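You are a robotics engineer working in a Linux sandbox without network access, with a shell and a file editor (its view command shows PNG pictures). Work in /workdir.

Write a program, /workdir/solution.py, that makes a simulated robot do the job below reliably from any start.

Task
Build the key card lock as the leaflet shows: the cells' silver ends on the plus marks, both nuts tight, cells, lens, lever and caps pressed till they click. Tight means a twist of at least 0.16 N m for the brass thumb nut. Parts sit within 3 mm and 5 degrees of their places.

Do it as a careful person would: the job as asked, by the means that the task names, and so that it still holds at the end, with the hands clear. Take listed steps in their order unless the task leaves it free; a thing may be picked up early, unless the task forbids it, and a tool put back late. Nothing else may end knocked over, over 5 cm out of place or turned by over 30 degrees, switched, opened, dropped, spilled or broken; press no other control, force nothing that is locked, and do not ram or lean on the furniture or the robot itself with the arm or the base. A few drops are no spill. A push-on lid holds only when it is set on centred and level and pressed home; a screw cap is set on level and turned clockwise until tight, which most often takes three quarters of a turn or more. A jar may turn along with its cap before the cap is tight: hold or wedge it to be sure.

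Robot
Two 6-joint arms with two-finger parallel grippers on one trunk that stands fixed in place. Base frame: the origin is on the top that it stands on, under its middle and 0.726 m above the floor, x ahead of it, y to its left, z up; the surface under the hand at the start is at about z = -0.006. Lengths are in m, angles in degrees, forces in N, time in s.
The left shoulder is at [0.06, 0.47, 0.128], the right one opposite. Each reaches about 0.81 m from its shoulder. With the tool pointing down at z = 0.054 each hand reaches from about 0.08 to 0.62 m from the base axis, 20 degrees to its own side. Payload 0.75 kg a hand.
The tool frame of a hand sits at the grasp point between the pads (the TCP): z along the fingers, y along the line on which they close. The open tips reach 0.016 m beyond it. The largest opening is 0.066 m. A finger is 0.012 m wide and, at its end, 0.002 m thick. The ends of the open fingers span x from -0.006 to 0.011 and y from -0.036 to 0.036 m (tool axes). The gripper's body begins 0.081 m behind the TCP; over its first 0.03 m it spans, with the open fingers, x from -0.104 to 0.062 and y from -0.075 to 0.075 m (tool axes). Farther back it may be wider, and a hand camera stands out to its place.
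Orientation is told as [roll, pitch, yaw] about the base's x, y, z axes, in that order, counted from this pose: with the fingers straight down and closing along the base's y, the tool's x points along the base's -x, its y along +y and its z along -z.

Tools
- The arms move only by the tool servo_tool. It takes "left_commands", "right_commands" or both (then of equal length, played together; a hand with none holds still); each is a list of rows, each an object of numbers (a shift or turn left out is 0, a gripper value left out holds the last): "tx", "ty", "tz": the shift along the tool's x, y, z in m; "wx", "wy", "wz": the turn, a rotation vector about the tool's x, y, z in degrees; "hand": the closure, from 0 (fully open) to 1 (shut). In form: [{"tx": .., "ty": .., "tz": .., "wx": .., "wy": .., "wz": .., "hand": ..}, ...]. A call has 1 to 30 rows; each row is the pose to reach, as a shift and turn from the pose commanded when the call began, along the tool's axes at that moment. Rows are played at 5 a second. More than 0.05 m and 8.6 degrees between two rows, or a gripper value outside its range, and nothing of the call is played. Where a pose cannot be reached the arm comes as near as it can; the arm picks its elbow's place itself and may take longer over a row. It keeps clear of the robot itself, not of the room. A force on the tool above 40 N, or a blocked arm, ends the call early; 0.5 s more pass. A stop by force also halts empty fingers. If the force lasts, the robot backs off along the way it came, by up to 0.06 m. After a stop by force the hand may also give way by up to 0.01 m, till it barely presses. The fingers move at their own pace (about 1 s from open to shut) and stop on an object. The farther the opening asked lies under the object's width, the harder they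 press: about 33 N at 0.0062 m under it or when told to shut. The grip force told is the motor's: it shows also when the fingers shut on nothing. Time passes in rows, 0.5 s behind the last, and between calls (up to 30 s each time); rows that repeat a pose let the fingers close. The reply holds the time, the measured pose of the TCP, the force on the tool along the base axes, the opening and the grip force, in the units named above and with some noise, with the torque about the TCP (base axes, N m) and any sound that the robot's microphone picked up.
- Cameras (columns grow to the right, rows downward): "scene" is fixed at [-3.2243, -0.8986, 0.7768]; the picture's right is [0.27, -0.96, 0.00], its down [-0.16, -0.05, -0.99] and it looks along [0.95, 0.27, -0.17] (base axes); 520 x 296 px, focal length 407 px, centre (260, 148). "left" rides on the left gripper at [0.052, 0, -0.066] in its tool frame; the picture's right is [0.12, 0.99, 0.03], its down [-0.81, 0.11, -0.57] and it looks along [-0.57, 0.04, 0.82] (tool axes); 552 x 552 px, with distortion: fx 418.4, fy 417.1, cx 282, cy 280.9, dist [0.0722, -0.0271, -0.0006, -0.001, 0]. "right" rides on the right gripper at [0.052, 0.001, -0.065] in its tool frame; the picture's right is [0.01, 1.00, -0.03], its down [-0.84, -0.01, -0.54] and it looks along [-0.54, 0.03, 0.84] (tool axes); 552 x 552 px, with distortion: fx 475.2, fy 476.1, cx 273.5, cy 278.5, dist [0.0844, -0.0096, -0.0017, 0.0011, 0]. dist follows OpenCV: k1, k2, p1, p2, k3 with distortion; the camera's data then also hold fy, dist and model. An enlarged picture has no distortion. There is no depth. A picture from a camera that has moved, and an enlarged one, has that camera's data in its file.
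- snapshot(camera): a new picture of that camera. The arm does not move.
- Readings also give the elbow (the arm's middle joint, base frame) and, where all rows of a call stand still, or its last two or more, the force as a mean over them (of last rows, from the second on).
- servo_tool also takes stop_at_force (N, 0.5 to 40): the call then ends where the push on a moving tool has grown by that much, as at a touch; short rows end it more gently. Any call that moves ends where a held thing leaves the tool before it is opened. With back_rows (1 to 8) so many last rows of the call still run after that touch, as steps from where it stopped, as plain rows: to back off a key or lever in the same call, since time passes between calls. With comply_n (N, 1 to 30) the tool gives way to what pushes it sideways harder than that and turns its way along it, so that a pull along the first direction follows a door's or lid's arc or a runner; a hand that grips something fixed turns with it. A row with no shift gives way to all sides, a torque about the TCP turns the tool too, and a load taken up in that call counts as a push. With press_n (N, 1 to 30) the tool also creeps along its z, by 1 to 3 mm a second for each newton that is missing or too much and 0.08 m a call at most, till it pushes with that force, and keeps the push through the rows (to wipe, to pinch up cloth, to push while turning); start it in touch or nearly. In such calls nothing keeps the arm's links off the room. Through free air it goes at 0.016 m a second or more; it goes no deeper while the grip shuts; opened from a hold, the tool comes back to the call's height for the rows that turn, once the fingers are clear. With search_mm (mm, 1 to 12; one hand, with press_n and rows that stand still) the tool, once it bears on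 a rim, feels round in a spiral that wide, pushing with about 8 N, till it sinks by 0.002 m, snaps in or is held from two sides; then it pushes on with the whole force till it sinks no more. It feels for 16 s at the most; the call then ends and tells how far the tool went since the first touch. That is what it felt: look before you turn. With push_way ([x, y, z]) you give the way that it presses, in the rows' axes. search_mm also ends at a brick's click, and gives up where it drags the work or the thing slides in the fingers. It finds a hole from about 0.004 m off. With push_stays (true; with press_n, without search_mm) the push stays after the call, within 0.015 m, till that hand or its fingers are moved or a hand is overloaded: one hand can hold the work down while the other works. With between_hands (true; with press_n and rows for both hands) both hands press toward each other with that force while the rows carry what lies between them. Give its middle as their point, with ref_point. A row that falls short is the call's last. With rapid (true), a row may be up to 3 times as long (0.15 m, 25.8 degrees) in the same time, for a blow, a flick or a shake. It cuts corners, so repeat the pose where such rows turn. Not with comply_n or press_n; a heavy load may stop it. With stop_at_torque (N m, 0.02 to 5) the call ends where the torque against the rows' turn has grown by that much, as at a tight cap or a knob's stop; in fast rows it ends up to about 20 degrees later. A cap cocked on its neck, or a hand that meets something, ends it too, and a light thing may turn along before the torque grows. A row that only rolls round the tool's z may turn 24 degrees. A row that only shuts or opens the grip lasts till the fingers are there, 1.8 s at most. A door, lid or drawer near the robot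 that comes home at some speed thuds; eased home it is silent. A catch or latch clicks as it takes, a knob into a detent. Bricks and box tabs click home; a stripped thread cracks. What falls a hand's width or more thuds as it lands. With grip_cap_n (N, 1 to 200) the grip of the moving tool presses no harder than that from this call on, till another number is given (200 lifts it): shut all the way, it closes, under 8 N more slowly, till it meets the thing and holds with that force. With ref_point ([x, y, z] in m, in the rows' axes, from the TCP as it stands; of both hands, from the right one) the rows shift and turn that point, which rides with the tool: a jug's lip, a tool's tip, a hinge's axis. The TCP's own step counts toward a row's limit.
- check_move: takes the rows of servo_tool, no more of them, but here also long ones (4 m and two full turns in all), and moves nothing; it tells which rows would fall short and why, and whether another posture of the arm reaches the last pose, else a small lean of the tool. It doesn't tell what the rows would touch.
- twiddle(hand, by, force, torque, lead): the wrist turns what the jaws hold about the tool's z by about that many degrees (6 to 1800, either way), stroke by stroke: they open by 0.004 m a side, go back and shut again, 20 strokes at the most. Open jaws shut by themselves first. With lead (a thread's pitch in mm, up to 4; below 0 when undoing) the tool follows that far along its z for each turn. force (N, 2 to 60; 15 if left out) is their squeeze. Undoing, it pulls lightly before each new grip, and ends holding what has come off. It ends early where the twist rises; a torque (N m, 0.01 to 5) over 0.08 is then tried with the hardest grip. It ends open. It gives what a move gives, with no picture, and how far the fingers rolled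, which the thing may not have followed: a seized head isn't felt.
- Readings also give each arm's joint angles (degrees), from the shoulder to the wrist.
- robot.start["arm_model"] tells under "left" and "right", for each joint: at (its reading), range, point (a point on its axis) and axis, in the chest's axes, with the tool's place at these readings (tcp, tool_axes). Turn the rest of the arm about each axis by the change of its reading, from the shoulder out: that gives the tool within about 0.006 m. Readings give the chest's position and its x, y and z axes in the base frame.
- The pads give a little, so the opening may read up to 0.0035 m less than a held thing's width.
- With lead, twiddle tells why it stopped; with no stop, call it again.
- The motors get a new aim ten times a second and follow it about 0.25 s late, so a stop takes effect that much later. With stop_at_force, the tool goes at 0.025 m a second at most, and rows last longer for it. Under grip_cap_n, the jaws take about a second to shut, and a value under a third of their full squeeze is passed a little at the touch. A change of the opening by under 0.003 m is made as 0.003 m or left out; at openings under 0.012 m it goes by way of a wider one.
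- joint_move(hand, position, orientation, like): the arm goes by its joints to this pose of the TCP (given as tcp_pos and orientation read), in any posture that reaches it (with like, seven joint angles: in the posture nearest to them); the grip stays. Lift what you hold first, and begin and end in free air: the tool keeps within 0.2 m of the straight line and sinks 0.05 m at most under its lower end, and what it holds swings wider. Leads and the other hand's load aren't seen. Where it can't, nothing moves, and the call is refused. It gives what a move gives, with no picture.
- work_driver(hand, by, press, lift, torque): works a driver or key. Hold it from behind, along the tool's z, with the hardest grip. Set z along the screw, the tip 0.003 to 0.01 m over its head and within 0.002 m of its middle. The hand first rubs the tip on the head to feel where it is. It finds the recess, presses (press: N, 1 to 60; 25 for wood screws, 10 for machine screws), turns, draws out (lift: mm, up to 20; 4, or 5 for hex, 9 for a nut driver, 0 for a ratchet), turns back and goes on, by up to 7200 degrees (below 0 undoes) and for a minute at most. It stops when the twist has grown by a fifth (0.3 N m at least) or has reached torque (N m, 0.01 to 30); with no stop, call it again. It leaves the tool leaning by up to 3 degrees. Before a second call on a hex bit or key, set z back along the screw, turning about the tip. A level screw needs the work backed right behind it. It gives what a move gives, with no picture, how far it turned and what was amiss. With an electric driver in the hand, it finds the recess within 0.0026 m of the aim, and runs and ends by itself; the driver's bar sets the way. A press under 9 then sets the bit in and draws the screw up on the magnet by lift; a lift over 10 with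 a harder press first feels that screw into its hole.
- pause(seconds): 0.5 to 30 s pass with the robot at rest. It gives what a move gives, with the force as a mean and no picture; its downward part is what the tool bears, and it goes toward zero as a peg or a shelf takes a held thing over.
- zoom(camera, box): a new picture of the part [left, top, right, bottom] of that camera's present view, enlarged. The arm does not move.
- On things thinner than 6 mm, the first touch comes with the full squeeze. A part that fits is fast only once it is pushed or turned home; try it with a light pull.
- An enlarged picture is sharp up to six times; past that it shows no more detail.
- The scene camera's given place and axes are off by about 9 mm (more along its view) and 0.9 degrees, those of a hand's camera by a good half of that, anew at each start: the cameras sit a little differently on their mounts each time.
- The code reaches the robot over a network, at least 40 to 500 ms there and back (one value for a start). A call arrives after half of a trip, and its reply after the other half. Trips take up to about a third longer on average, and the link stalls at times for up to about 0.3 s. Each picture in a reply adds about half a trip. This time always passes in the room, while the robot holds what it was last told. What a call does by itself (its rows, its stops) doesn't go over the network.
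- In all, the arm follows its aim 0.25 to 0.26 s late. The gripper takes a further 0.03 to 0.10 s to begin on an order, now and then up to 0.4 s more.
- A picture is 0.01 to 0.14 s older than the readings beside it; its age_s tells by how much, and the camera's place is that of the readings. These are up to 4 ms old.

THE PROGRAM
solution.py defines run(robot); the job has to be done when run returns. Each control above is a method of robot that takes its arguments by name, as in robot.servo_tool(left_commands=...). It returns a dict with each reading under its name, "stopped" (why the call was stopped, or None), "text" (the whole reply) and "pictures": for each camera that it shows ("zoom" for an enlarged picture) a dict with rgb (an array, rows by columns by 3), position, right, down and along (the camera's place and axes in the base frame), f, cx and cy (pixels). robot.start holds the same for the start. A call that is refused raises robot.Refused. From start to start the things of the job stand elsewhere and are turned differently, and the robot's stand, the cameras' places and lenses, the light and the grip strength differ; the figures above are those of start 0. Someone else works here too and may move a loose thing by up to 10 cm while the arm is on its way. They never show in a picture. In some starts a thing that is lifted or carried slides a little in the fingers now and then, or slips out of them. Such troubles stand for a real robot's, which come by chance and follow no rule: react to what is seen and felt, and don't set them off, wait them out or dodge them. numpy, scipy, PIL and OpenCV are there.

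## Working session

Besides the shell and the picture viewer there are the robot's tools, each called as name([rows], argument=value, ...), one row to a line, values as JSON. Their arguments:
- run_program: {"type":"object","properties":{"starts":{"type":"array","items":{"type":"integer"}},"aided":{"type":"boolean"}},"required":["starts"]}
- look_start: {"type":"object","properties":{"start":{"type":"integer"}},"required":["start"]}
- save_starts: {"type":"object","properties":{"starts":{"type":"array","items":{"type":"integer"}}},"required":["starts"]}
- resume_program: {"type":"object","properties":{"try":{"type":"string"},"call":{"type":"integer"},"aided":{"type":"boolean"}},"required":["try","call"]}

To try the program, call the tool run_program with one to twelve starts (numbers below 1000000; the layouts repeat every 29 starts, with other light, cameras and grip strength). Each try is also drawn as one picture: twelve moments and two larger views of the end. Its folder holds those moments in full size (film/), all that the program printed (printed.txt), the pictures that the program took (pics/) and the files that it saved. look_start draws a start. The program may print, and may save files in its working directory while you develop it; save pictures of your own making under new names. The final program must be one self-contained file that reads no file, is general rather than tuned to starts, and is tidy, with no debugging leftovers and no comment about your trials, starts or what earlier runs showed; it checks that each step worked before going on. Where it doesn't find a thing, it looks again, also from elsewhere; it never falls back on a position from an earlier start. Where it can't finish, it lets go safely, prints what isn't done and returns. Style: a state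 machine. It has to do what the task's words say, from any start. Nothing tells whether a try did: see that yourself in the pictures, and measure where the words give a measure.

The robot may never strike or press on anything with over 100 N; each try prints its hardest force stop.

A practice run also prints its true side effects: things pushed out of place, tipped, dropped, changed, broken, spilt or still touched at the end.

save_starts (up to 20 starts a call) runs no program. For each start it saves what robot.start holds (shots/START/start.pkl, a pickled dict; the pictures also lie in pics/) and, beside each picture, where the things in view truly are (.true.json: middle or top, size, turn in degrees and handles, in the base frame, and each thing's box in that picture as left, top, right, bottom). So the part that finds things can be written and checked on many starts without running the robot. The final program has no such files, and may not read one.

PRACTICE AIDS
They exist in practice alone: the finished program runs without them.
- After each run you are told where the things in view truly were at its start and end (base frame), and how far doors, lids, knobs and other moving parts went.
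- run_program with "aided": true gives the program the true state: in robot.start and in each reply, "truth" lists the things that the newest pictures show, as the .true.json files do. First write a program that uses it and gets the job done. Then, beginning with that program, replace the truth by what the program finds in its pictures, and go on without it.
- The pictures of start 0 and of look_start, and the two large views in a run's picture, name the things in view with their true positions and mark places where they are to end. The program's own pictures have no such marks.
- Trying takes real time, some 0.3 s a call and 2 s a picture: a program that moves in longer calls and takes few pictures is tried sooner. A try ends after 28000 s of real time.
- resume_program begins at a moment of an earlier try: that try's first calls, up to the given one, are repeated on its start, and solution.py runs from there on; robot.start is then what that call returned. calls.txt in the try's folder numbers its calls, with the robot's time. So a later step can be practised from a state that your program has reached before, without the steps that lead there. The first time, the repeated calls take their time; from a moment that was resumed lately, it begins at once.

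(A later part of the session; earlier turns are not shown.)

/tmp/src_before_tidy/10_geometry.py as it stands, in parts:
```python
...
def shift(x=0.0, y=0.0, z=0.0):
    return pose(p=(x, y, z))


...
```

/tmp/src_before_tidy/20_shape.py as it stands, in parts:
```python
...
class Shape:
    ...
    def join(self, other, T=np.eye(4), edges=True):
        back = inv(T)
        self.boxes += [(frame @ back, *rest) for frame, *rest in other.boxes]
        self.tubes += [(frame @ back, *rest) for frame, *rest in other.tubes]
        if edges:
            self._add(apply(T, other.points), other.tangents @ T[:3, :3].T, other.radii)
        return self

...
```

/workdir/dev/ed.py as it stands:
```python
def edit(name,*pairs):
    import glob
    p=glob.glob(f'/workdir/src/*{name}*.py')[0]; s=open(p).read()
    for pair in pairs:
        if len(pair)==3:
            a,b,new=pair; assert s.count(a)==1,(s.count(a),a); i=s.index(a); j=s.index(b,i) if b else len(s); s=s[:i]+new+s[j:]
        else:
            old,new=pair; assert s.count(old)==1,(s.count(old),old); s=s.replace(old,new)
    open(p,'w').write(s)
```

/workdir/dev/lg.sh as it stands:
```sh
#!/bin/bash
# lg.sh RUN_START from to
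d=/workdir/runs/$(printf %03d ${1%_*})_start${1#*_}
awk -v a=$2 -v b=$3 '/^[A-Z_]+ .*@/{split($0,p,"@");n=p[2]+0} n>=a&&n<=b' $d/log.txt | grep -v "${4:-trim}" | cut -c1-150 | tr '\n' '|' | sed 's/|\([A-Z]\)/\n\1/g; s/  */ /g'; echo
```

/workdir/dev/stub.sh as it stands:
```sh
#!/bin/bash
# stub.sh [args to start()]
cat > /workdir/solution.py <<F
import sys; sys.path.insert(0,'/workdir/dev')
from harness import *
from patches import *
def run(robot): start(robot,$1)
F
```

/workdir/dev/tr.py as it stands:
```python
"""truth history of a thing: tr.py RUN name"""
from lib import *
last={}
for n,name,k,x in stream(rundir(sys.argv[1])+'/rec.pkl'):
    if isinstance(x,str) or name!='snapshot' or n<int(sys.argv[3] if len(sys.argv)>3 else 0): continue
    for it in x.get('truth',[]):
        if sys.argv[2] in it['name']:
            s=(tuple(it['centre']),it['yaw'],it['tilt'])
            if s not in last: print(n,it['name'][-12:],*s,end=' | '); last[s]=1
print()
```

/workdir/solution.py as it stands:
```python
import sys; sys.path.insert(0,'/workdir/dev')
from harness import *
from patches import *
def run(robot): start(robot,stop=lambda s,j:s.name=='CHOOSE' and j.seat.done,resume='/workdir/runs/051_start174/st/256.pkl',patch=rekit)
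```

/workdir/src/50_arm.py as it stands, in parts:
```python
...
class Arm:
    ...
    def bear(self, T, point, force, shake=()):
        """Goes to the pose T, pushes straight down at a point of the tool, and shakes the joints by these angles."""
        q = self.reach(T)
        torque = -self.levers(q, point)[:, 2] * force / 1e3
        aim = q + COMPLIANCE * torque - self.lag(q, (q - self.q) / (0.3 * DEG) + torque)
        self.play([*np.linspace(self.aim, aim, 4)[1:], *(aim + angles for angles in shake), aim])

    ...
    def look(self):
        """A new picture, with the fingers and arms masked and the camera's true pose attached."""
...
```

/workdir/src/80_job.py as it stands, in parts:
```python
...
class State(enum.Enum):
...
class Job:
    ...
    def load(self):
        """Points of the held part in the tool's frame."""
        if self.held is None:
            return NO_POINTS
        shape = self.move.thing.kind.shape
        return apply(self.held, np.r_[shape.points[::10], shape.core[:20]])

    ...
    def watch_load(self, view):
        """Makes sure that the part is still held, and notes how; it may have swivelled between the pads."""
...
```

resume_program(try="051_start174", call=256, aided=true)

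```text
start 174: the program ran to its end; ended at 513 s after 27 calls; force stops 0; side effects: none; picture: runs/052_start174/film.png
truly, at the start (base frame, m): reader coil middle [0.375, -0.258, -0.001], turned 21.0 degrees; lock motor middle [0.414, 0.246, 0.002], turned 148.0 degrees; spring ring middle [0.463, 0.243, -0.001], turned -95.0 degrees; lock cover middle [0.403, 0.038, 0.01], turned -109.0 degrees; orange lock cell middle [0.485, 0.451, 0.0], turned -90.0 degrees; orange lock cell middle [0.289, 0.31, 0.0], turned 93.0 degrees; reader lens middle [0.471, -0.303, 0.0], turned -5.0 degrees; door lever middle [0.388, -0.189, 0.004], turned 177.0 degrees; card lock leaflet middle [0.599, 0.074, 0.122], turned -100.0 degrees; carton of spare cells middle [0.539, 0.578, 0.022], turned -117.0 degrees
truly, at the end (base frame, m): reader coil middle [0.375, -0.258, -0.001], turned 21.0 degrees; lock motor middle [0.281, 0.018, 0.033], turned -97.0 degrees; lever hub middle [0.277, -0.016, 0.033], turned -95.0 degrees; spring ring middle [0.463, 0.243, -0.001], turned -95.0 degrees; lock cover middle [0.403, 0.038, 0.01], turned -109.0 degrees; orange lock cell middle [0.314, 0.165, 0.033], turned -97.0 degrees; orange lock cell middle [0.278, 0.115, 0.033], turned -97.0 degrees; orange lock cell middle [0.308, 0.111, 0.033], turned -97.0 degrees; reader lens middle [0.471, -0.303, 0.0], turned -5.0 degrees; lever cap middle [0.184, 0.047, -0.001], turned 8.0 degrees; carton of blank cards middle [0.497, -0.49, 0.023], turned -115.0 degrees; card lock leaflet middle [0.599, 0.074, 0.122], turned -100.0 degrees
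sim 513 real 41 cpu 5
```

```bash
cd /workdir/dev; ./lg.sh 52_174 0 60 "trim\|route\|off\|located" | cut -c1-700; python tr.py 52_174 "lock motor"; ls ../runs/051_start178/st | sort -n | awk '$1+0>440 && $1+0<480' | tr '\n' ' '; grep -n "^[A-Z].*spindle" ../runs/051_start178/log.txt;  grep -n "^[A-Z].*key cyl" ../runs/051_start168/log.txt; ./stub.sh "stop=lambda s,j:s.name=='CHOOSE' and j.seat.done,resume='/workdir/runs/051_start178/st/470.pkl',patch=rekit"
```

```text
CHECK motor @0 t=0| # 3| # 5| measured 0.64 [0.01 0.72 0.64 0.31 0. -0.19]| measured 0.71 [0.12 0.74 4.2 8.46 0.54 -0.05]| sits motor 0.71 [-0.15 0.47 2.8 ] [0.31 0. -0.19] False
CHECK motor @5 t=474| # 7| # 9| measured 0.75 [-0.09 2.63 3.45 8.09 -0.44 -0.52]| measured 0.60 [0.57 1.51 3.79 8.41 0.37 1.34]| sits motor 0.75 [-0.07 1.48 2.43] [8.09 -0.44 -0.52] False
REGRIP motor @9 t=479| # 13| glided [0.91 0.11 0.69]| landed [-0.3 -0.41 -0.6 ]| # 18| held 0.49 17.50 [-0.73 0.07 1.09 0.32 3.35 -0.16]
PUSH motor @18 t=498| push 2.00 [3.64 -0.88 2.52] [-1.7 -11.1 -0.31] [0.7 -2.7 -0.1] 17.50| push 2.00 [0.15 -0.09 0.15] [-0.1 -0.23 0.11] [-2.7 6.3 4.6] 17.50
CHECK motor @22 t=506| # 25| # 27| measured 0.75 [0.07 0.07 0.28 1.08 -0.06 0.01]| measured 0.67 [-0.2 0.24 -0.38 0.62 0.88 1.87]| sits motor 0.75 [0.07 0.03 -0.2 ] [1.08 -0.06 0.01] False
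CHOOSE motor @27 t=513|
3 lock motor (0.283, 0.018, 0.036) -97.0 8 | 18 lock motor (0.283, 0.018, 0.036) -97.0 9 | 25 lock motor (0.281, 0.018, 0.033) -97.0 0 | 
444.pkl 449.pkl 451.pkl 458.pkl 460.pkl 465.pkl 470.pkl 475.pkl 479.pkl 709:INSPECT spindle @449 t=738
714:PICK spindle @451 t=741
723:CARRY spindle @458 t=751
729:LINE_UP spindle @460 t=755
736:PUSH spindle @465 t=762
740:CHECK spindle @470 t=769
752:CHOOSE spindle @475 t=776
577:INSPECT key cylinder @356 t=746
584:PICK key cylinder @359 t=753
593:CARRY key cylinder @366 t=766
599:LINE_UP key cylinder @368 t=770
608:PUSH key cylinder @376 t=787
611:CHECK key cylinder @380 t=794
623:CHOOSE key cylinder @385 t=802
```

resume_program(try="051_start178", call=470, aided=true)

```text
start 178: the program ran to its end; ended at 806 s after 25 calls; force stops 0; side effects: none; picture: runs/053_start178/film.png
truly, at the start (base frame, m): circuit board middle [0.077, 0.266, 0.005], turned -51.0 degrees; reader coil middle [0.296, -0.431, 0.004], turned 122.0 degrees; lock motor middle [0.452, 0.295, 0.007], turned 8.0 degrees; lever hub middle [0.239, -0.392, 0.007], turned 139.0 degrees; spring ring middle [0.23, 0.237, 0.004], turned -33.0 degrees; square spindle middle [0.374, -0.253, 0.027], turned -17.0 degrees; key cylinder middle [0.407, -0.33, 0.009], turned -78.0 degrees; lock cover middle [0.373, -0.037, 0.014], turned -91.0 degrees; orange lock cell middle [0.297, 0.192, 0.005], turned -51.0 degrees; orange lock cell middle [0.292, 0.353, 0.005], turned -122.0 degrees; orange lock cell middle [0.385, 0.22, 0.005], turned 84.0 degrees; brass thumb nut middle [0.254, -0.456, 0.005], turned -36.0 degrees; brass thumb nut middle [0.199, 0.166, 0.005], turned -33.0 degrees; reader lens middle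 [0.496, -0.504, 0.004], turned 90.0 degrees; door lever middle [0.174, -0.166, 0.009], turned 80.0 degrees; lever cap middle [0.062, -0.063, 0.004], turned 89.0 degrees
truly, at the end (base frame, m): circuit board middle [0.248, -0.102, 0.04], turned -92.0 degrees; reader coil middle [0.248, -0.102, 0.039], turned -109.0 degrees; lock motor middle [0.246, -0.142, 0.038], turned -92.0 degrees; lever hub middle [0.245, -0.176, 0.037], turned -89.0 degrees; spring ring middle [0.245, -0.18, 0.04], turned 42.0 degrees; square spindle middle [0.245, -0.181, 0.054], turned -88.0 degrees; key cylinder middle [0.244, -0.217, 0.04], turned 89.0 degrees; lock cover middle [0.373, -0.037, 0.014], turned -91.0 degrees; orange lock cell middle [0.236, 0.007, 0.037], turned -91.0 degrees; orange lock cell middle [0.264, -0.048, 0.037], turned -92.0 degrees; orange lock cell middle [0.265, 0.006, 0.039], turned -92.0 degrees; orange lock cell middle [0.234, -0.047, 0.037], turned -91.0 degrees; brass thumb nut middle [0.199, 0.166, 0.005], turned -33.0 degrees; reader lens middle [0.496, -0.504, 0.004], turned 90.0 degrees; door lever middle [0.174, -0.166, 0.009], turned 80.0 degrees; lever cap middle [0.062, -0.063, 0.004], turned 89.0 degrees
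sim 806 real 34 cpu 7
```

```bash
cd /workdir/dev; ./lg.sh 53_178 0 60 "trim\|route\|off\|located" | cut -c1-700; python tr.py 53_178 "square spindle"; python tr.py 53_178 "lever hub";python tr.py 51_178 "lever hub"; python tr.py 51_178 "orange lock cell" | tail -3 | cut -c1-1500; cat audit.py
```

```text
CHECK spindle @0 t=0| # 3| # 5| measured 0.71 [0.56 0.03 -0.21 0.59 0.72 3.58]| measured 0.61 [1.13 -0.26 -1.31 0.84 -0.08 -4.43]| sits spindle 0.71 [0.86 -0.13 -1.33] [0.59 0.72 3.58] False
CHECK spindle @5 t=776| # 7| # 9| measured 0.66 [0.53 -0.01 -0.32 0.28 0.84 4.25]| measured 0.68 [0.6 -0.19 -1.21 1.11 0.47 3.38]| sits spindle 0.68 [0.58 -0.06 -1.46] [1.11 0.47 3.38] False
REGRIP spindle @9 t=782| # 12| glided [0.09 -0.81 -0.63]| landed [-0.07 0.31 -0.86]| # 17| held 0.43 6.20 [0.53 0.1 -0.66 -0.05 1.19 0.1 ]
PUSH spindle @17 t=794| push 2.00 [-0.08 1.77 -1.39] [1.88 -1.12 3.39] [0.4 0.2 0.6] 6.20
CHECK spindle @20 t=798| # 23| # 25| measured 0.66 [0.52 0.55 -0.38 0.31 1.18 0.47]| measured 0.68 [0.68 0.19 -1.05 1.08 0.97 2.6 ]| sits spindle 0.68 [0.66 0.29 -1.4 ] [0.31 1.18 0.47] False
CHOOSE spindle @25 t=806|
3 uare spindle (0.245, -0.181, 0.054) -87.0 0 | 17 uare spindle (0.245, -0.181, 0.054) -88.0 1 | 23 uare spindle (0.245, -0.181, 0.054) -88.0 0 | 
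3 lever hub (0.245, -0.176, 0.037) -90.0 0 | 23 lever hub (0.245, -0.176, 0.037) -89.0 0 | 
5 lever hub (0.239, -0.392, 0.007) 139.0 0 | 222 lever hub (0.239, -0.391, 0.055) 139.0 0 | 225 lever hub (0.225, -0.162, 0.071) -92.0 0 | 227 lever hub (0.244, -0.175, 0.047) -92.0 1 | 238 lever hub (0.245, -0.175, 0.037) -92.0 0 | 351 lever hub (0.245, -0.175, 0.037) -91.0 0 | 473 lever hub (0.245, -0.176, 0.037) -90.0 0 | 735 lever hub (0.245, -0.175, 0.037) -88.0 1 | 742 lever hub (0.245, -0.175, 0.037) -88.0 0 | 
5 ge lock cell (0.297, 0.192, 0.005) -51.0 0 | 5 ge lock cell (0.292, 0.353, 0.005) -122.0 0 | 5 ge lock cell (0.385, 0.22, 0.005) 84.0 0 | 66 ge lock cell (0.125, -0.585, 0.005) -121.0 0 | 103 ge lock cell (0.387, 0.22, 0.052) 85.0 1 | 106 ge lock cell (0.266, -0.018, 0.075) -92.0 2 | 108 ge lock cell (0.265, 0.005, 0.052) -92.0 1 | 121 ge lock cell (0.265, 0.006, 0.039) -92.0 1 | 133 ge lock cell (0.295, 0.192, 0.052) -51.0 2 | 135 ge lock cell (0.235, -0.018, 0.074) -92.0 2 | 137 ge lock cell (0.235, 0.006, 0.052) -92.0 2 | 148 ge lock cell (0.236, 0.007, 0.037) -91.0 1 | 159 ge lock cell (0.291, 0.354, 0.053) -122.0 0 | 162 ge lock cell (0.263, -0.072, 0.074) -92.0 1 | 164 ge lock cell (0.263, -0.048, 0.051) -92.0 1 | 176 ge lock cell (0.264, -0.048, 0.037) -92.0 0 | 191 ge lock cell (0.127, -0.587, 0.054) -122.0 12 | 194 ge lock cell (0.236, -0.07, 0.066) -92.0 2 | 196 ge lock cell (0.236, -0.046, 0.051) -91.0 2 | 209 ge lock cell (0.234, -0.047, 0.037) -91.0 1 | 
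"""True final error of every part (mm, deg) in the lock's frame, from aided runs."""
from lib import *
import harness
NAMES={'circuit board':'board','reader coil':'coil','lock motor':'motor','lever hub':'hub','spring ring':'spring ring','key cylinder':'key cylinder','lock cover':'cover','orange lock cell':'cell','brass thumb nut':'nut','reader lens':'lens','keyhole cap':'keyhole cap','door lever':'lever','square spindle':'spindle','lever cap':'lever cap'}
for r in sys.argv[1:]:
  for d in sorted(glob.glob(f'/workdir/runs/{int(r):03d}_*')):
    a=f"{r}_{d.split('start')[1]}"; sc=jobat(a).scene; last={}
    for n,name,k,x in stream(d+'/rec.pkl'):
        if name!='snapshot' or isinstance(x,str): continue
        for it in x.get('truth',[]):
            for i,s in enumerate(sc.seats):
                if NAMES.get(it['name'])==s.kind.name and s.done and norm(1e3*np.array(it['centre'])-apply(sc.lock@s.T,np.mean(s.kind.shape.bounds,0)))<15: last[i]=(n,it)
    if len(last)<4: continue
    P=np.array([apply(sc.seats[i].T,np.mean(sc.seats[i].kind.shape.bounds,0)) for i in last]); Q=np.array([it['centre'] for _,it in last.values()])*1e3
    w=np.array([sc.seats[i].kind.name!='lever' for i in last]); p,q=P[w]-P[w].mean(0),Q[w]-Q[w].mean(0)
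    yaw=np.arctan2((p[:,0]*q[:,1]-p[:,1]*q[:,0]).sum(),(p[:,:2]*q[:,:2]).sum()); E=(Q-Q[w].mean(0))@rot(Z*yaw)-(P-P[w].mean(0)); out=[]
    for (i,(n,it)),e in zip(last.items(),E):
        s=sc.seats[i]; per=s.kind.period or (TURN if s.kind.name=='cell' else 0); dy=wrap(it['yaw']*DEG-yaw-yaw_of(s.T),per)/DEG if per else 0
        tilt=it['tilt'] if s.kind.name!='cell' else 0
        if norm(e)>1.6 or abs(dy)>2 or tilt>1: out.append(f"{s.kind.name} {e.round(1)} yaw {dy:.0f} tilt {tilt}")
    print(a,len(last),'|','; '.join(out))
```

```bash
cd /workdir/dev; grep -h -B1 "^CHECK \(hub\|motor\|board\|spring\|coil\|key cyl\|spindle\|cover\)" ../runs/05[1]_start*/log.txt ../runs/04[5-8]_start*/log.txt | grep "  push" | python3 -c "
import sys,re,numpy as np
R=[]
for l in sys.stdin:
    g=re.findall(r'\[([^\]]*)\]',l); m=np.array(g[0].split(),float); r=np.array(g[1].split(),float); R.append((np.hypot(*m[:2]),m[2],np.hypot(*r[:2]),abs(r[2]),float(l.split()[1])))
R=np.array(R); print(len(R)); print(np.percentile(R,[10,50,75,90,97,100],axis=0).round(2))
"
```

```text
201
[[ 0.21 -1.01  0.08  0.02  2.  ]
 [ 0.64  0.16  0.22  0.09  2.  ]
 [ 0.92  0.7   0.31  0.13  2.  ]
 [ 1.27  1.03  0.41  0.2   8.22]
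 [ 1.68  1.6   0.54  0.27  8.22]
 [ 2.65  2.05  0.68  0.48  8.22]]
```

```bash
cd /workdir/dev; cat > t_tmp.py <<'E'
from ed import edit
edit('80_job',('''        """Takes hold of a part that is in its seat but not home."""''','''        """Takes hold of a part that is in its seat but not home, and sets it straight."""'''),
("""        self.watch_load(arm.look())
        return State.PUSH
""","""        self.watch_load(arm.look())
        arm.bear(shift(z=T[2, 3] - self.goal[2, 3]) @ self.goal @ inv(self.held), self.held[:3, 3], 0, SHAKE)
        return State.PUSH
"""))
E
python t_tmp.py
```

```text
(no output)
```

resume_program(try="051_start178", call=470, aided=true)

```text
start 178: the program ran to its end; ended at 776 s after 5 calls; force stops 0; side effects: none; picture: runs/054_start178/film.png
truly, at the start (base frame, m): circuit board middle [0.077, 0.266, 0.005], turned -51.0 degrees; reader coil middle [0.296, -0.431, 0.004], turned 122.0 degrees; lock motor middle [0.452, 0.295, 0.007], turned 8.0 degrees; lever hub middle [0.239, -0.392, 0.007], turned 139.0 degrees; spring ring middle [0.23, 0.237, 0.004], turned -33.0 degrees; square spindle middle [0.374, -0.253, 0.027], turned -17.0 degrees; key cylinder middle [0.407, -0.33, 0.009], turned -78.0 degrees; lock cover middle [0.373, -0.037, 0.014], turned -91.0 degrees; orange lock cell middle [0.297, 0.192, 0.005], turned -51.0 degrees; orange lock cell middle [0.292, 0.353, 0.005], turned -122.0 degrees; orange lock cell middle [0.385, 0.22, 0.005], turned 84.0 degrees; brass thumb nut middle [0.254, -0.456, 0.005], turned -36.0 degrees; brass thumb nut middle [0.199, 0.166, 0.005], turned -33.0 degrees; reader lens middle [0.496, -0.504, 0.004], turned 90.0 degrees; door lever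 middle [0.174, -0.166, 0.009], turned 80.0 degrees; lever cap middle [0.062, -0.063, 0.004], turned 89.0 degrees
truly, at the end (base frame, m): circuit board middle [0.248, -0.102, 0.04], turned -92.0 degrees; reader coil middle [0.248, -0.102, 0.039], turned -109.0 degrees; lock motor middle [0.246, -0.142, 0.038], turned -92.0 degrees; lever hub middle [0.245, -0.176, 0.037], turned -90.0 degrees; spring ring middle [0.245, -0.18, 0.04], turned 42.0 degrees; square spindle middle [0.245, -0.181, 0.054], turned -87.0 degrees; key cylinder middle [0.244, -0.217, 0.04], turned 89.0 degrees; lock cover middle [0.373, -0.037, 0.014], turned -91.0 degrees; orange lock cell middle [0.236, 0.007, 0.037], turned -91.0 degrees; orange lock cell middle [0.264, -0.048, 0.037], turned -92.0 degrees; orange lock cell middle [0.265, 0.006, 0.039], turned -92.0 degrees; orange lock cell middle [0.234, -0.047, 0.037], turned -91.0 degrees; brass thumb nut middle [0.199, 0.166, 0.005], turned -33.0 degrees; reader lens middle [0.496, -0.504, 0.004], turned 90.0 degrees; door lever middle [0.174, -0.166, 0.009], turned 80.0 degrees; lever cap middle [0.062, -0.063, 0.004], turned 89.0 degrees
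sim 776 real 8 cpu 2
```

```bash
cd /workdir/dev; ./lg.sh 54_178 0 60 "trim\|route\|off\|located" | cut -c1-700; python tr.py 54_178 "square spindle"; python tr.py 54_178 "lever hub"; ./lg.sh 51_168 356 384 "route\|off\|located" | cut -c1-700; python tr.py 51_168 "key cylinder";  ./stub.sh "stop=lambda s,j:s.name=='CHOOSE' and j.seat.done,resume='/workdir/runs/051_start168/st/380.pkl',patch=rekit"
```

```text
CHECK spindle @0 t=0| # 3| # 5| measured 0.68 [0.58 0.03 -0.32 0.63 0.67 3.79]| measured 0.61 [0.5 -0.42 -1.05 1.11 -0.05 2.61]| sits spindle 0.68 [0.59 -0.05 -1.45] [1.11 -0.05 2.61] False
CHOOSE spindle @5 t=776|
3 uare spindle (0.245, -0.181, 0.054) -87.0 0 | 
3 lever hub (0.245, -0.176, 0.037) -90.0 0 | 
CHOOSE coil @356 t=746| plan key cylinder right cost 1 (0,1) gaps 30,23 from [ 416. -356.] to seat lean 0
INSPECT key cylinder @356 t=746| # 359| seen key cylinder 0.54 [-0.46 4.51 -2.22 -0.39 -0.14 -3.9 ]
PICK key cylinder @359 t=753| # 362| close 0.61 [0.65 -1.86 -0.16 0.43 -0.04 -0.41]| glided [-0.86 -0.3 0.09]| landed [-0.86 -0.3 0.09]| gripped 14.40 15.81 [0.51 -0.89 -0.39 0.03 0.08 -0.12] [-0.4 0.1 2.6]| # 366| held 0.76 14.40 [-0.86 0.31 0.4 0.03 2.23 -5.34]
CARRY key cylinder @366 t=766| # 368| held 0.76 14.40 [-1.53 0.41 1.27 0.14 3.02 -4.94]
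LINE_UP key cylinder @368 t=770| # 370| held 0.65 14.40 [-1.75 0.4 1.52 0.06 3.29 -4.6 ]| trim [0.66 0.41 0.17]| trim [0.83 0.76 0.12]| trim [0.01 -0.65 0.21]| trim [-0.04 -0.89 0.27]| trim [-0.46 0.16 0.05]
PUSH key cylinder @376 t=787| push 2.00 [-0.69 0.21 5.6 ] [-0.72 0.36 -0.16] [-1.7 -1.2 0.8] 14.40| push 2.00 [-1.43 1.21 -0.7 ] [0.05 0.25 -0.03] [0.1 2.7 1.8] 14.40
CHECK key cylinder @380 t=794| # 383| # 385| measured 0.64 [-0.02 0.03 -0.46 -0.22 -0.28 3.63]| measured 0.63 [0.06 0.2 -0.49 0.05 -0.65 4.77]| sits key cylinder 0.64 [-0.06 0.05 -0.37] [-0.22 -0.28 3.63] False|
8 key cylinder (0.412, -0.36, 0.009) 98.0 0 | 366 key cylinder (0.41, -0.361, 0.057) 104.0 0 | 368 key cylinder (0.276, -0.058, 0.079) 87.0 2 | 370 key cylinder (0.292, -0.078, 0.055) 87.0 3 | 383 key cylinder (0.29, -0.077, 0.04) 90.0 0 | 
```

resume_program(try="051_start168", call=380, aided=true)

```text
start 168: the program ran to its end; ended at 803 s after 5 calls; force stops 0; side effects: none; picture: runs/055_start168/film.png
truly, at the start (base frame, m): circuit board middle [0.585, 0.365, 0.005], turned 81.0 degrees; lock motor middle [0.514, -0.3, 0.007], turned -111.0 degrees; spring ring middle [0.207, -0.441, 0.004], turned -11.0 degrees; square spindle middle [0.269, -0.181, 0.027], turned -20.0 degrees; key cylinder middle [0.412, -0.36, 0.009], turned 98.0 degrees; lock cover middle [0.394, 0.027, 0.015], turned -91.0 degrees; orange lock cell middle [0.579, 0.306, 0.005], turned -2.0 degrees; orange lock cell middle [0.433, 0.338, 0.005], turned 159.0 degrees; orange lock cell middle [0.37, 0.23, 0.005], turned 21.0 degrees; brass thumb nut middle [0.389, -0.208, 0.005], turned -26.0 degrees; reader lens middle [0.236, -0.268, 0.004], turned 101.0 degrees;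 keyhole cap middle [0.264, 0.332, 0.004], turned -48.0 degrees; door lever middle [0.392, -0.287, 0.009], turned -176.0 degrees; wooden spindle holder middle [0.269, -0.181, 0.009], turned -127.0 degrees; card lock leaflet middle [0.586, -0.039, 0.135], turned -91.0 degrees; carton of blank cards middle [0.487, -0.479, 0.03], turned -46.0 degrees
truly, at the end (base frame, m): circuit board middle [0.299, 0.039, 0.04], turned -96.0 degrees; reader coil middle [0.299, 0.039, 0.039], turned 112.0 degrees; lock motor middle [0.296, 0.0, 0.038], turned -94.0 degrees; lever hub middle [0.294, -0.034, 0.038], turned -94.0 degrees; spring ring middle [0.293, -0.039, 0.04], turned -73.0 degrees; square spindle middle [0.269, -0.181, 0.027], turned -20.0 degrees; key cylinder middle [0.29, -0.077, 0.04], turned 90.0 degrees; lock cover middle [0.394, 0.027, 0.015], turned -91.0 degrees; orange lock cell middle [0.322, 0.147, 0.038], turned -95.0 degrees; orange lock cell middle [0.288, 0.095, 0.037], turned -95.0 degrees; orange lock cell middle [0.292, 0.149, 0.038], turned -94.0 degrees; brass thumb nut middle [0.389, -0.208, 0.005], turned -26.0 degrees; reader lens middle [0.236, -0.268, 0.004], turned 101.0 degrees; keyhole cap middle [0.264, 0.332, 0.004], turned -48.0 degrees; door lever middle [0.392, -0.287, 0.009], turned -176.0 degrees; wooden spindle holder middle [0.269, -0.181, 0.009], turned -127.0 degrees
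sim 802 real 8 cpu 3
```

```bash
cd /workdir/dev; ./lg.sh 55_168 0 60 "trim\|route\|off\|located" | cut -c1-700; python tr.py 55_168 "key cylinder"
```

```text
CHECK key cylinder @0 t=0| # 3| # 5| measured 0.62 [-0.03 0.12 -0.68 -0.64 -0.46 3.87]| measured 0.66 [0.06 0.13 -0.43 0.22 -0.5 0.2 ]| sits key cylinder 0.66 [-0.05 0.18 -0.47] [0.22 -0.5 0.2 ] False
CHOOSE key cylinder @5 t=802|
3 key cylinder (0.29, -0.077, 0.04) 90.0 0 | 
```

```bash
cd /workdir/dev; cat t_chk0.py t_chk2.py t_chk4.py; ls -la /tmp/*.pkl *.pkl 2>/dev/null | tail; sed -n 1,92p ../src/45_parts.py | grep -A8 "def key_cyl\|def spindle\|def hub_"
```

```text
"""collect the pictures of every CHECK of aided runs"""
from lib import *
import harness,re
NAMES={'circuit board':'board','reader coil':'coil','lock motor':'motor','lever hub':'hub','spring ring':'spring ring','key cylinder':'key cylinder','lock cover':'cover','orange lock cell':'cell','brass thumb nut':'nut','reader lens':'lens','keyhole cap':'keyhole cap','door lever':'lever','square spindle':'spindle','lever cap':'lever cap'}
os.makedirs('/workdir/chk',exist_ok=True)
for d in sorted(glob.glob('/workdir/runs/0*')):
    r=int(os.path.basename(d)[:3]); a=f"{r}_{d.split('start')[1]}"
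    if r<int(sys.argv[1]) or not os.path.exists(d+'/log.txt') or os.path.exists(f'/workdir/chk/{a}.pkl'): continue
    S=[(m[1],int(m[2])) for m in re.finditer(r'^([A-Z_]+) .*@(\d+)',open(d+'/log.txt').read(),re.M)]
    spans=[(n,m) for (s,n),(_,m) in zip(S,S[1:]) if s=='CHECK' and m>n]; out={}; last=None
    for n,name,k,x in stream(d+'/rec.pkl'):
        if isinstance(x,str): continue
        if name!='snapshot': last=x; continue
        if 'truth' not in x: break
        for lo,hi in spans:
            if lo<n<=hi: out.setdefault(lo,[]).append((n,k['camera'],last,x))
    if out: pickle.dump(out,open(f'/workdir/chk/{a}.pkl','wb')); print(a,len(out),end='; ',flush=True)
"""old and joint estimates at every recorded CHECK, against the truth"""
from lib import *
import harness,re,collections
from patches import rekit
cv2.setNumThreads(1)
NAMES={'circuit board':'board','reader coil':'coil','lock motor':'motor','lever hub':'hub','spring ring':'spring ring','key cylinder':'key cylinder','lock cover':'cover','orange lock cell':'cell','brass thumb nut':'nut','reader lens':'lens','keyhole cap':'keyhole cap','door lever':'lever','square spindle':'spindle','lever cap':'lever cap'}
def cases(pat='*',part=None):
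    for i,f in enumerate(sorted(glob.glob(f'/workdir/chk/{pat}.pkl'))):
        if part is not None and i%2!=part: continue
        a=os.path.basename(f)[:-4]
        for n,shots in pickle.load(open(f,'rb')).items():
            job=jobat(a,n); rekit(job); V=[]; truth=None; mid=apply(job.scene.lock@job.seat.T,np.mean(job.seat.kind.shape.bounds,0))
            for _,cam,last,x in shots:
                for b in job.arms: b.take(last)
                arm=job.arms[cam=='right']; p=x['pictures'][cam]; v=View({**p,'rgb':cv2.imdecode(p['rgb'],1)}); v.q,v.gap=arm.q,arm.gap; o=job.arms[arm.side>0]
                v.limbs=np.r_[arm.upper_arm(arm.q),o.upper_arm(o.q),o.balls(o.q,o.gap)]; arm.register(v); V.append(v)
                for it in x['truth']:
                    if NAMES.get(it['name'])==job.seat.kind.name and norm(1e3*np.array(it['centre'])-mid)<15: truth=it
            job.held=None
            yield a,n,job,V,truth,mid
def joint(views,shape,T,screens,rounds):
    for slack in rounds:
        cov=leeway(T,T@shift(*shape.middle),slack*spread(1,1,3,3)); K=np.linalg.inv(cov)
        fits=[v.fit(shape,inv(v.camera)@T,cov,4,v.local(screens)) for v in views]
        pulls=[(f.information+K)@twist_of(inv(T)@v.camera@f.T) for v,f in zip(views,fits)]
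        T=T@step(np.linalg.solve(K+sum(f.information for f in fits),sum(pulls)))
    c,s=np.transpose([(f.count,f.score) for f in fits]); return c@s/(c.sum()+1),T
if __name__=='__main__':
    out=[]
    for a,n,job,V,truth,mid in cases(part=int(sys.argv[1])):
        sc,seat=job.scene,job.seat; kind=seat.kind; found=[]; meant=sc.lock@seat.T; middle=np.mean(kind.shape.bounds,0)
        try:
            for v in V:
                found.append(job.measure(v)); v.camera=sc.lock@inv(job.lock)@v.camera
        except Setback: continue
        J=[]
        f=lambda T:np.r_[apply(inv(meant)@T,middle)-middle,rotvec(inv(meant)@kind.nearest(T,meant))/DEG]
        tr=None
        if truth:
            per=kind.period or TURN*(kind.name=='cell')
            tr=np.r_[(1e3*np.array(truth['centre'])-mid)@meant[:3,:3],truth['tilt']*(kind.name!='cell'),wrap(truth['yaw']*DEG-yaw_of(meant),per)/DEG if per else 0]
        out.append(dict(a=a,n=n,kind=kind.name,single=[(s,f(sc.lock@T)) for s,T in found],joint=[(s,f(T)) for s,T in J],truth=tr,sights=[unit((inv(meant)@v.camera)[:3,3]-middle) for v in V]))
    pickle.dump(out,open(f'/workdir/view/chk{sys.argv[1]}.pkl','wb'))
from lib import *
D=[d for k in (0,1) for d in pickle.load(open(f'/workdir/view/chk{k}.pkl','rb')) if d['truth'] is not None]; out=[]
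for d in D:
    t=d['truth']; s=max(x[0] for x in d['single']); F=[(x[1],np.eye(3)-.97*np.outer(g,g)) for x,g in zip(d['single'],d['sights']) if x[0]>.65*s]
    miss=np.linalg.solve(sum(A for _,A in F)+.04*np.eye(3),sum(A@x[:3] for x,A in F)); ang=[norm(x[3:]) for x,_ in F]
    if max(ang)>3.6 or norm(miss)>1.95 or t[3]>2 or abs(t[4])>3.2:
        out.append(f"{d['a']} {d['n']} {d['kind']} true tilt {t[3]:.0f} yaw {t[4]:.0f} | miss {norm(miss):.1f} z {miss[2]:.1f} | "+' '.join('%.2f:%.1f'%(x[0],norm(x[1][3:])) for x in d['single']))
print(len(D),len(out)); print('\n'.join(sorted(out,key=lambda l:l.split()[2])[:45]))
-rw-r--r-- 1 agent agent  3116994 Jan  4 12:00 /tmp/scene1.pkl
-rw-r--r-- 1 agent agent  3117002 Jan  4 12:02 /tmp/scene12.pkl
-rw-r--r-- 1 agent agent  3147821 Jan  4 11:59 /tmp/scene15.pkl
-rw-r--r-- 1 agent agent  3152869 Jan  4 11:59 /tmp/scene18.pkl
-rw-r--r-- 1 agent agent  3116186 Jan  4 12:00 /tmp/scene23.pkl
-rw-r--r-- 1 agent agent  3148231 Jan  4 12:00 /tmp/scene3.pkl
-rw-r--r-- 1 agent agent  3154076 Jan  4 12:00 /tmp/scene34.pkl
-rw-r--r-- 1 agent agent  3119614 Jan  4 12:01 /tmp/scene35.pkl
-rw-r--r-- 1 agent agent  3116245 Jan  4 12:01 /tmp/scene4.pkl
-rw-r--r-- 1 agent agent  3155111 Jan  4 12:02 /tmp/scene7.pkl
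def hub_shape():
    s = Shape().tube(12.4, 0.5, 17.8).box(-24.1, -12.1, -2.6, 2.6, 0.2, 5.4)
    return s.rect(-4.3, 4.3, -4.3, 4.3, 18).rect(-4.3, 4.3, -4.3, 4.3, 0.3)


def motor_shape():
    s = Shape().box(-9.85, 9.85, -20.9, -1.4, 0.3, 18.8).box(-10, 10, -1.4, 20.9, 0.3, 4.9)
    return s.tube(7, -1.4, 18.8, at=shift(z=11.6) @ ALONG_Y)

--
def key_cylinder_shape():
    return Shape(slot=23).tube(8.5, 0.5, 22.7).rect(-0.8, 0.8, -4.2, 4.2, 23)


def spindle_shape():
    return Shape().box(-4, 4, -4, 4, 1, 53).box(-3, 3, -3, 3, 0, 54, "t")


def cover_shape():
    s = Shape(3.0).box(-176.5, 176.5, -30, 30, 0, 29.5)
    s.pitch = 1.2
    for k in (-1, 1):
        s.circle(3.3, 29.5, shift(k * STUD_X)).circle(2.35, 30, shift(-40.4, 8 * k))
```

```bash
cd /workdir/dev; cat > t_chk5.py <<'E'
from lib import *
D=[d for k in (0,1) for d in pickle.load(open(f'/workdir/view/chk{k}.pkl','rb')) if d['truth'] is not None]
for kind in ('key cylinder','spindle','hub','motor','board','lever'):
    L=[]
    for d in D:
        if d['kind']!=kind or d['truth'][3]>3: continue
        s=max(x[0] for x in d['single']); y=[x[1][5] for x in d['single'] if x[0]>.65*s]
        L.append((d['truth'][4],y))
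    print(kind,len(L),'; '.join(f"{t:.1f}: "+','.join('%.1f'%v for v in y) for t,y in sorted(L) if kind in('key cylinder','spindle') or abs(t)>1.8 or max(map(abs,y))>2))
E
python t_chk5.py; sed -n 1,259p ../src/30_view.py | grep -n "def " 
```

```text
key cylinder 35 -4.8: -5.6,-3.5; -4.3: -3.7,-5.2; -2.7: -1.9,-0.4; -1.7: -1.3,-1.4; -1.5: 0.1,-0.4; -1.0: 0.2,-0.7; -0.9: -1.4,-1.0; -0.9: -0.8,-0.2; -0.6: -1.4,-0.5; -0.5: -0.1,0.8; -0.2: -0.4,-0.7; -0.1: -0.7,-0.9; -0.1: 0.1,1.0; -0.1: -0.9,-0.8; -0.0: -0.2,-0.1; 0.0: 0.1,-1.1; 0.0: -0.8,-1.3; 0.1: 0.2,-0.3; 0.2: -0.3,-0.1; 0.2: -0.2,-0.2; 0.4: 1.5,0.9; 0.7: 0.8,1.6; 0.7: -0.1,1.6; 0.8: 1.5,-0.1; 0.9: 0.9,1.3; 1.0: 1.1,1.5; 1.0: 1.1,0.2; 1.2: 0.8,1.3; 1.2: 1.5,1.3; 1.2: 1.0,0.2; 1.3: 0.9,1.3; 1.6: 0.7,3.1; 1.8: 1.0,2.0; 3.7: 3.6,4.8; 18.5: 18.7,18.5
spindle 34 -1.7: -0.5,-1.4; -0.9: -0.0,-3.2; -0.5: 0.3,-0.5; -0.5: 1.1,1.8; -0.5: 0.1,0.3; -0.2: -0.1,-0.1; -0.2: 0.2,-0.4; -0.0: 0.1,-0.2; -0.0: 0.0,0.1; 0.0: -1.0,-0.3; 0.0: 0.6,0.5; 0.1: 0.3,-1.4; 0.1: -0.4,0.8; 0.2: 0.3,-5.1; 0.2: 0.4,0.2; 0.2: 0.2,-2.7; 0.2: -1.0,1.1; 0.3: 0.0,0.4; 0.4: 0.7,-0.5; 0.4: 0.9,1.1; 0.6: -0.3,1.8; 0.7: -0.1,-0.5; 0.7: 0.2,-0.3; 0.8: 0.4,1.5; 0.9: 1.1,0.5; 0.9: 0.4,0.7; 1.0: 0.4,1.0; 1.2: 0.8,0.2; 1.3: -0.3,-0.9; 1.8: 1.4,1.0; 1.9: 0.2,0.7; 1.9: 1.6,-0.4; 2.2: 2.2,2.1; 5.0: 3.9,-4.4
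hub 36 4.3: 1.2,0.8
motor 35 
board 36 
lever 25 1.8: 0.8,0.7; 15.9: 15.9,16.0; 15.9: 16.0,16.1; 15.9: 16.1,16.2
17:    def __init__(self, picture):
29:    def log(self):
35:    def tensor(self):
40:    def project(self, points):
48:    def rays(self, pixels):
55:    def shows(self, points, margin=4):
63:    def edges(self, shape, T, screens=()):
75:    def normals(self, T, points, tangents):
80:    def peaks(self, pixels, normals, reach):
98:    def jacobian(self, T, points, normals):
105:    def fit(self, shape, T, sigma, reach=10, screens=(), prior=None):
130:    def responses(self, cell):
147:    def matches(self, shape, poses, span, cell, screens=(), most=160):
162:    def search(self, shape, poses, reach, cell=4, keep=3, screens=(), most=160):
171:    def corners(self, free, blur):
179:    def slid(self, T, offset, anchor=(0, 0, 0), normal=Z):
185:    def swung(self, T, offset):
191:    def local(self, screens):
194:    def sees(self, points, screens=(), grow=0.0):
201:    def pixels(self, points):
204:    def sample(self, image, points):
210:    def colours(self, points):
215:    def agreement(self, shape, T):
224:    def find(self, shape, poses, reach, sigma, screens=(), cell=4, keep=3):
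235:    def track(self, shape, T, frame, sigma, screens=(), reach=0):
247:    def slot_angle(self, T, height):
```

```bash
cd /workdir/dev; cat > t_chk5.py <<'E'
from lib import *
D=[d for k in (0,1) for d in pickle.load(open(f'/workdir/view/chk{k}.pkl','rb')) if d['truth'] is not None]
for kind in ('key cylinder','spindle','hub','motor','board','spring ring','coil','cover'):
    L=[]
    for d in D:
        if d['kind']!=kind: continue
        s=max(x[0] for x in d['single']); y=[(x[0],norm(x[1][3:])) for x in d['single'] if x[0]>.65*s]
        L.append((np.hypot(*d['truth'][3:5]),y))
    print(kind,len(L),'; '.join(f"{t:.1f}: "+','.join('%.2f/%.1f'%v for v in y) for t,y in sorted(L) if t>3 or max(v[1] for v in y)>3))
E
python t_chk5.py; sed -n 235,259p ../src/30_view.py
```

```text
key cylinder 40 0.8: 0.62/7.5,0.65/1.1; 1.6: 0.75/0.7,0.67/3.1; 2.7: 0.65/6.8,0.53/0.7; 3.7: 0.64/3.6,0.63/4.8; 4.3: 0.61/8.1,0.70/5.3; 4.8: 0.60/5.6,0.64/3.7; 18.5: 0.55/18.7,0.68/18.5; 22.0: 0.44/13.4,0.44/59.3; 22.0: 0.44/13.5,0.32/15.9; 46.5: 0.42/10.9; 46.5: 0.49/11.0; 180.1: 0.48/0.4,0.63/0.4
spindle 34 0.2: 0.54/1.0,0.64/5.3; 0.2: 0.69/1.1,0.51/6.5; 0.9: 0.70/1.3,0.50/3.2; 5.0: 0.69/4.0,0.62/4.5
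hub 37 4.3: 0.73/1.6,0.61/1.5; 14.2: 0.81/4.2,0.68/12.5
motor 36 0.2: 0.53/8.4,0.49/1.5; 0.6: 0.55/8.7,0.56/1.3; 1.2: 0.60/10.0,0.56/1.1; 8.0: 0.71/8.5,0.71/8.5
board 36 
spring ring 36 
coil 36 
cover 33 
    def track(self, shape, T, frame, sigma, screens=(), reach=0):
        """Refines a pose whose deviations are known in a frame, also trying places within reach pixels."""
        covariance, screens, prior = leeway(T, frame, sigma), self.local(screens), inv(self.camera) @ T
        starts = [prior]
        if reach:
            depth = apply(prior, shape.middle)[2]
            starts += [shift(*offset / self.focal * depth) @ prior
                       for _, _, offset in self.search(shape, [prior], reach, 4, 2, screens)]
        fit = max((self.fit(shape, start, covariance, 10, screens, prior) for start in starts), key=rating)
        T = self.camera @ fit.T
        return fit.score, T @ turn(Z * (self.slot_angle(T, shape.slot) or 0)) if shape.slot else T

    def slot_angle(self, T, height):
        """The angle from the y axis of the pose T to a dark slot at this height, or None if none is plain to see."""
        face = lattice(height * Z, (6, 6, 0), 0.125)
        bright = self.colours(apply(T, face))[:, 2].reshape(97, 97)
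        depth = cv2.morphologyEx(bright, cv2.MORPH_BLACKHAT, np.ones((25, 25))).ravel()
        depth *= norm(face[:, :2], axis=1) < 6
        dark = face[depth >= 0.5 * depth.max()]
        if len(dark) < 100 or not self.sees(apply(T, dark)).all():
            return None
        (narrow, long), axes = np.linalg.eigh(np.cov(dark[:, :2].T))
        return wrap(np.arctan2(axes[1, 0], axes[0, 0]), np.pi) if narrow < 0.5 and 3.5 < long < 8 else None
```

```bash
cd /workdir/dev; grep -n "slot" ../src/*.py | cut -c1-170; cat > t_chk5.py <<'E'
from lib import *
D=[d for k in (0,1) for d in pickle.load(open(f'/workdir/view/chk{k}.pkl','rb')) if d['truth'] is not None]
for d in D:
    if d['kind'] in('hub','key cylinder') and (abs(d['truth'][4])>2 or d['truth'][3]>100): print(d['a'],d['n'],d['kind'],d['truth'].round(1))
E
python t_chk5.py
```

```text
../src/20_shape.py:8:    """A thing's edges, the boxes and tubes that hide them, and the height of a dark slot across its axis, if any."""
../src/20_shape.py:10:    def __init__(self, pitch=1.5, slot=0.0):
../src/20_shape.py:11:        self.pitch, self.slot = pitch, slot
../src/20_shape.py:75:        other = Shape(self.pitch, self.slot * k)._add(self.points * k, self.tangents, self.radii * k)
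../src/30_view.py:245:        return fit.score, T @ turn(Z * (self.slot_angle(T, shape.slot) or 0)) if shape.slot else T
../src/30_view.py:247:    def slot_angle(self, T, height):
../src/30_view.py:248:        """The angle from the y axis of the pose T to a dark slot at this height, or None if none is plain to see."""
../src/45_parts.py:40:    return Shape(slot=23).tube(8.5, 0.5, 22.7).rect(-0.8, 0.8, -4.2, 4.2, 23)
../src/67_stray.py:107:    def slotted(self, T):
../src/67_stray.py:108:        """How much the pictures speak for, or against, the part's slot being where this pose has it."""
../src/67_stray.py:109:        face = apply(T, [self.shape.slot * Z])
../src/67_stray.py:111:                   * (-1 if view.slot_angle(T, self.shape.slot) is None else 4) for view in self.views)
../src/67_stray.py:130:        if self.shape.slot:
../src/67_stray.py:131:            T = max(T, self.kind.overturned(T), key=self.slotted)
39_132 379 key cylinder [ 2.8  5.  -2.   0.  18.5]
39_136 244 hub [-0.6 -0.1 -1.2  0.   4.3]
43_139 537 key cylinder [  0.6   2.5  -2.  180.    6.8]
47_154 388 key cylinder [ 2.7 -2.6 -0.8  0.  -2.7]
51_168 380 key cylinder [ 0.3  2.4 -1.2  0.   3.7]
39_129 254 hub [ 1.3  0.6  2.7 14.  -2.4]
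39_129 393 key cylinder [ 3.4 -1.4  1.3 45.  11.6]
39_129 398 key cylinder [ 3.4 -1.4  1.3 45.  11.6]
39_133 371 key cylinder [ 2.2 -3.5 -1.9  0.  -4.8]
40_135 113 key cylinder [ 2.   1.3 -0.9  0.  -4.3]
```

```bash
cd /workdir/dev; ./lg.sh 39_136 215 248 "route\|off\|located" | cut -c1-600; python tr.py 39_136 "lever hub"; python tr.py 39_136 "lock motor"; python show.py 51_168 362 366 368 370 383 385 z=2 c=3 crop=280,280,140
```

```text
CHECK cell @216 t=391| # 219| # 221| measured 0.61 [0.56 -0.54 2.52 0. 1.29 0.57]| measured 0.61 [0.05 0.09 1.38 0. 1.86 -1.36]| sits cell 0.61 [0.11 -0.13 1.44] [0. 1.29 0.57] True
CHOOSE cell @221 t=398| plan hub none
SEARCH hub @221 t=398| # 224
CHOOSE hub @224 t=404| plan hub left cost 8 (3,5) gaps 39,32 from [290. 243.] to seat lean 20
INSPECT hub @224 t=404| # 226| seen hub 0.71 [-0.48 -0.93 2.09 -0.16 0. 0.02]
PICK hub @226 t=408| # 229| close 0.66 [0.08 0.03 0.1 -0.06 -0. -0.33]| glided [-0.77 0.6 -0.18]| landed [-0.77 0.6 -0.18]| gripped 24.10 24.83 [-0.57 0.54 -0.73 -0.24 -0.29 0.14] [0.1 -1.4 2.1]| # 233| held 0.64 24.10 [-1.15 0.07 0.19 -0.64 -2.46 0.4 ]
CARRY hub @233 t=419| # 235| held 0.76 24.10 [-1.48 -0.23 0.56 -0.65 -4.01 0.88]
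LINE_UP hub @235 t=426| # 237| held 0.81 24.10 [-1.89 -0.28 1.43 -0.47 -3.75 1.9 ]| trim [-0.7 -0.9 1.08]| trim [-0.34 -0.06 0.01]| trim [-0.11 -0.04 -0.04]
PUSH hub @240 t=434| push 2.00 [-0.4 0.04 3.41] [0.12 0.26 -0.09] [-0.5 0. 0.3] 24.10| push 2.00 [-0.66 0.88 0.97] [0.15 -0.02 0.31] [-1.8 2.8 9.6] 24.10
CHECK hub @244 t=440| # 248| # 250| measured 0.73 [-0.2 0.25 -0.79 -0.32 -0.88 1.38]| measured 0.61 [-0.23 0.27 -0.02 1.2 -0.52 0.79]| sits hub 0.73 [-0.26 0.04 -0.16] [1.2 -0.52 0.79] False|
5 lever hub (0.279, 0.243, 0.008) 2.0 0 | 233 lever hub (0.28, 0.244, 0.057) 2.0 0 | 235 lever hub (0.301, -0.09, 0.067) -81.0 3 | 237 lever hub (0.32, -0.104, 0.053) -81.0 4 | 248 lever hub (0.318, -0.103, 0.041) -78.0 0 | 349 lever hub (0.319, -0.104, 0.041) -81.0 0 | 434 lever hub (0.318, -0.104, 0.041) -81.0 0 | 
5 lock motor (0.389, 0.347, 0.009) -142.0 0 | 264 lock motor (0.39, 0.347, 0.057) -142.0 0 | 268 lock motor (0.289, -0.07, 0.073) -81.0 1 | 270 lock motor (0.311, -0.066, 0.048) -81.0 1 | 283 lock motor (0.313, -0.067, 0.042) -81.0 0 | 
```

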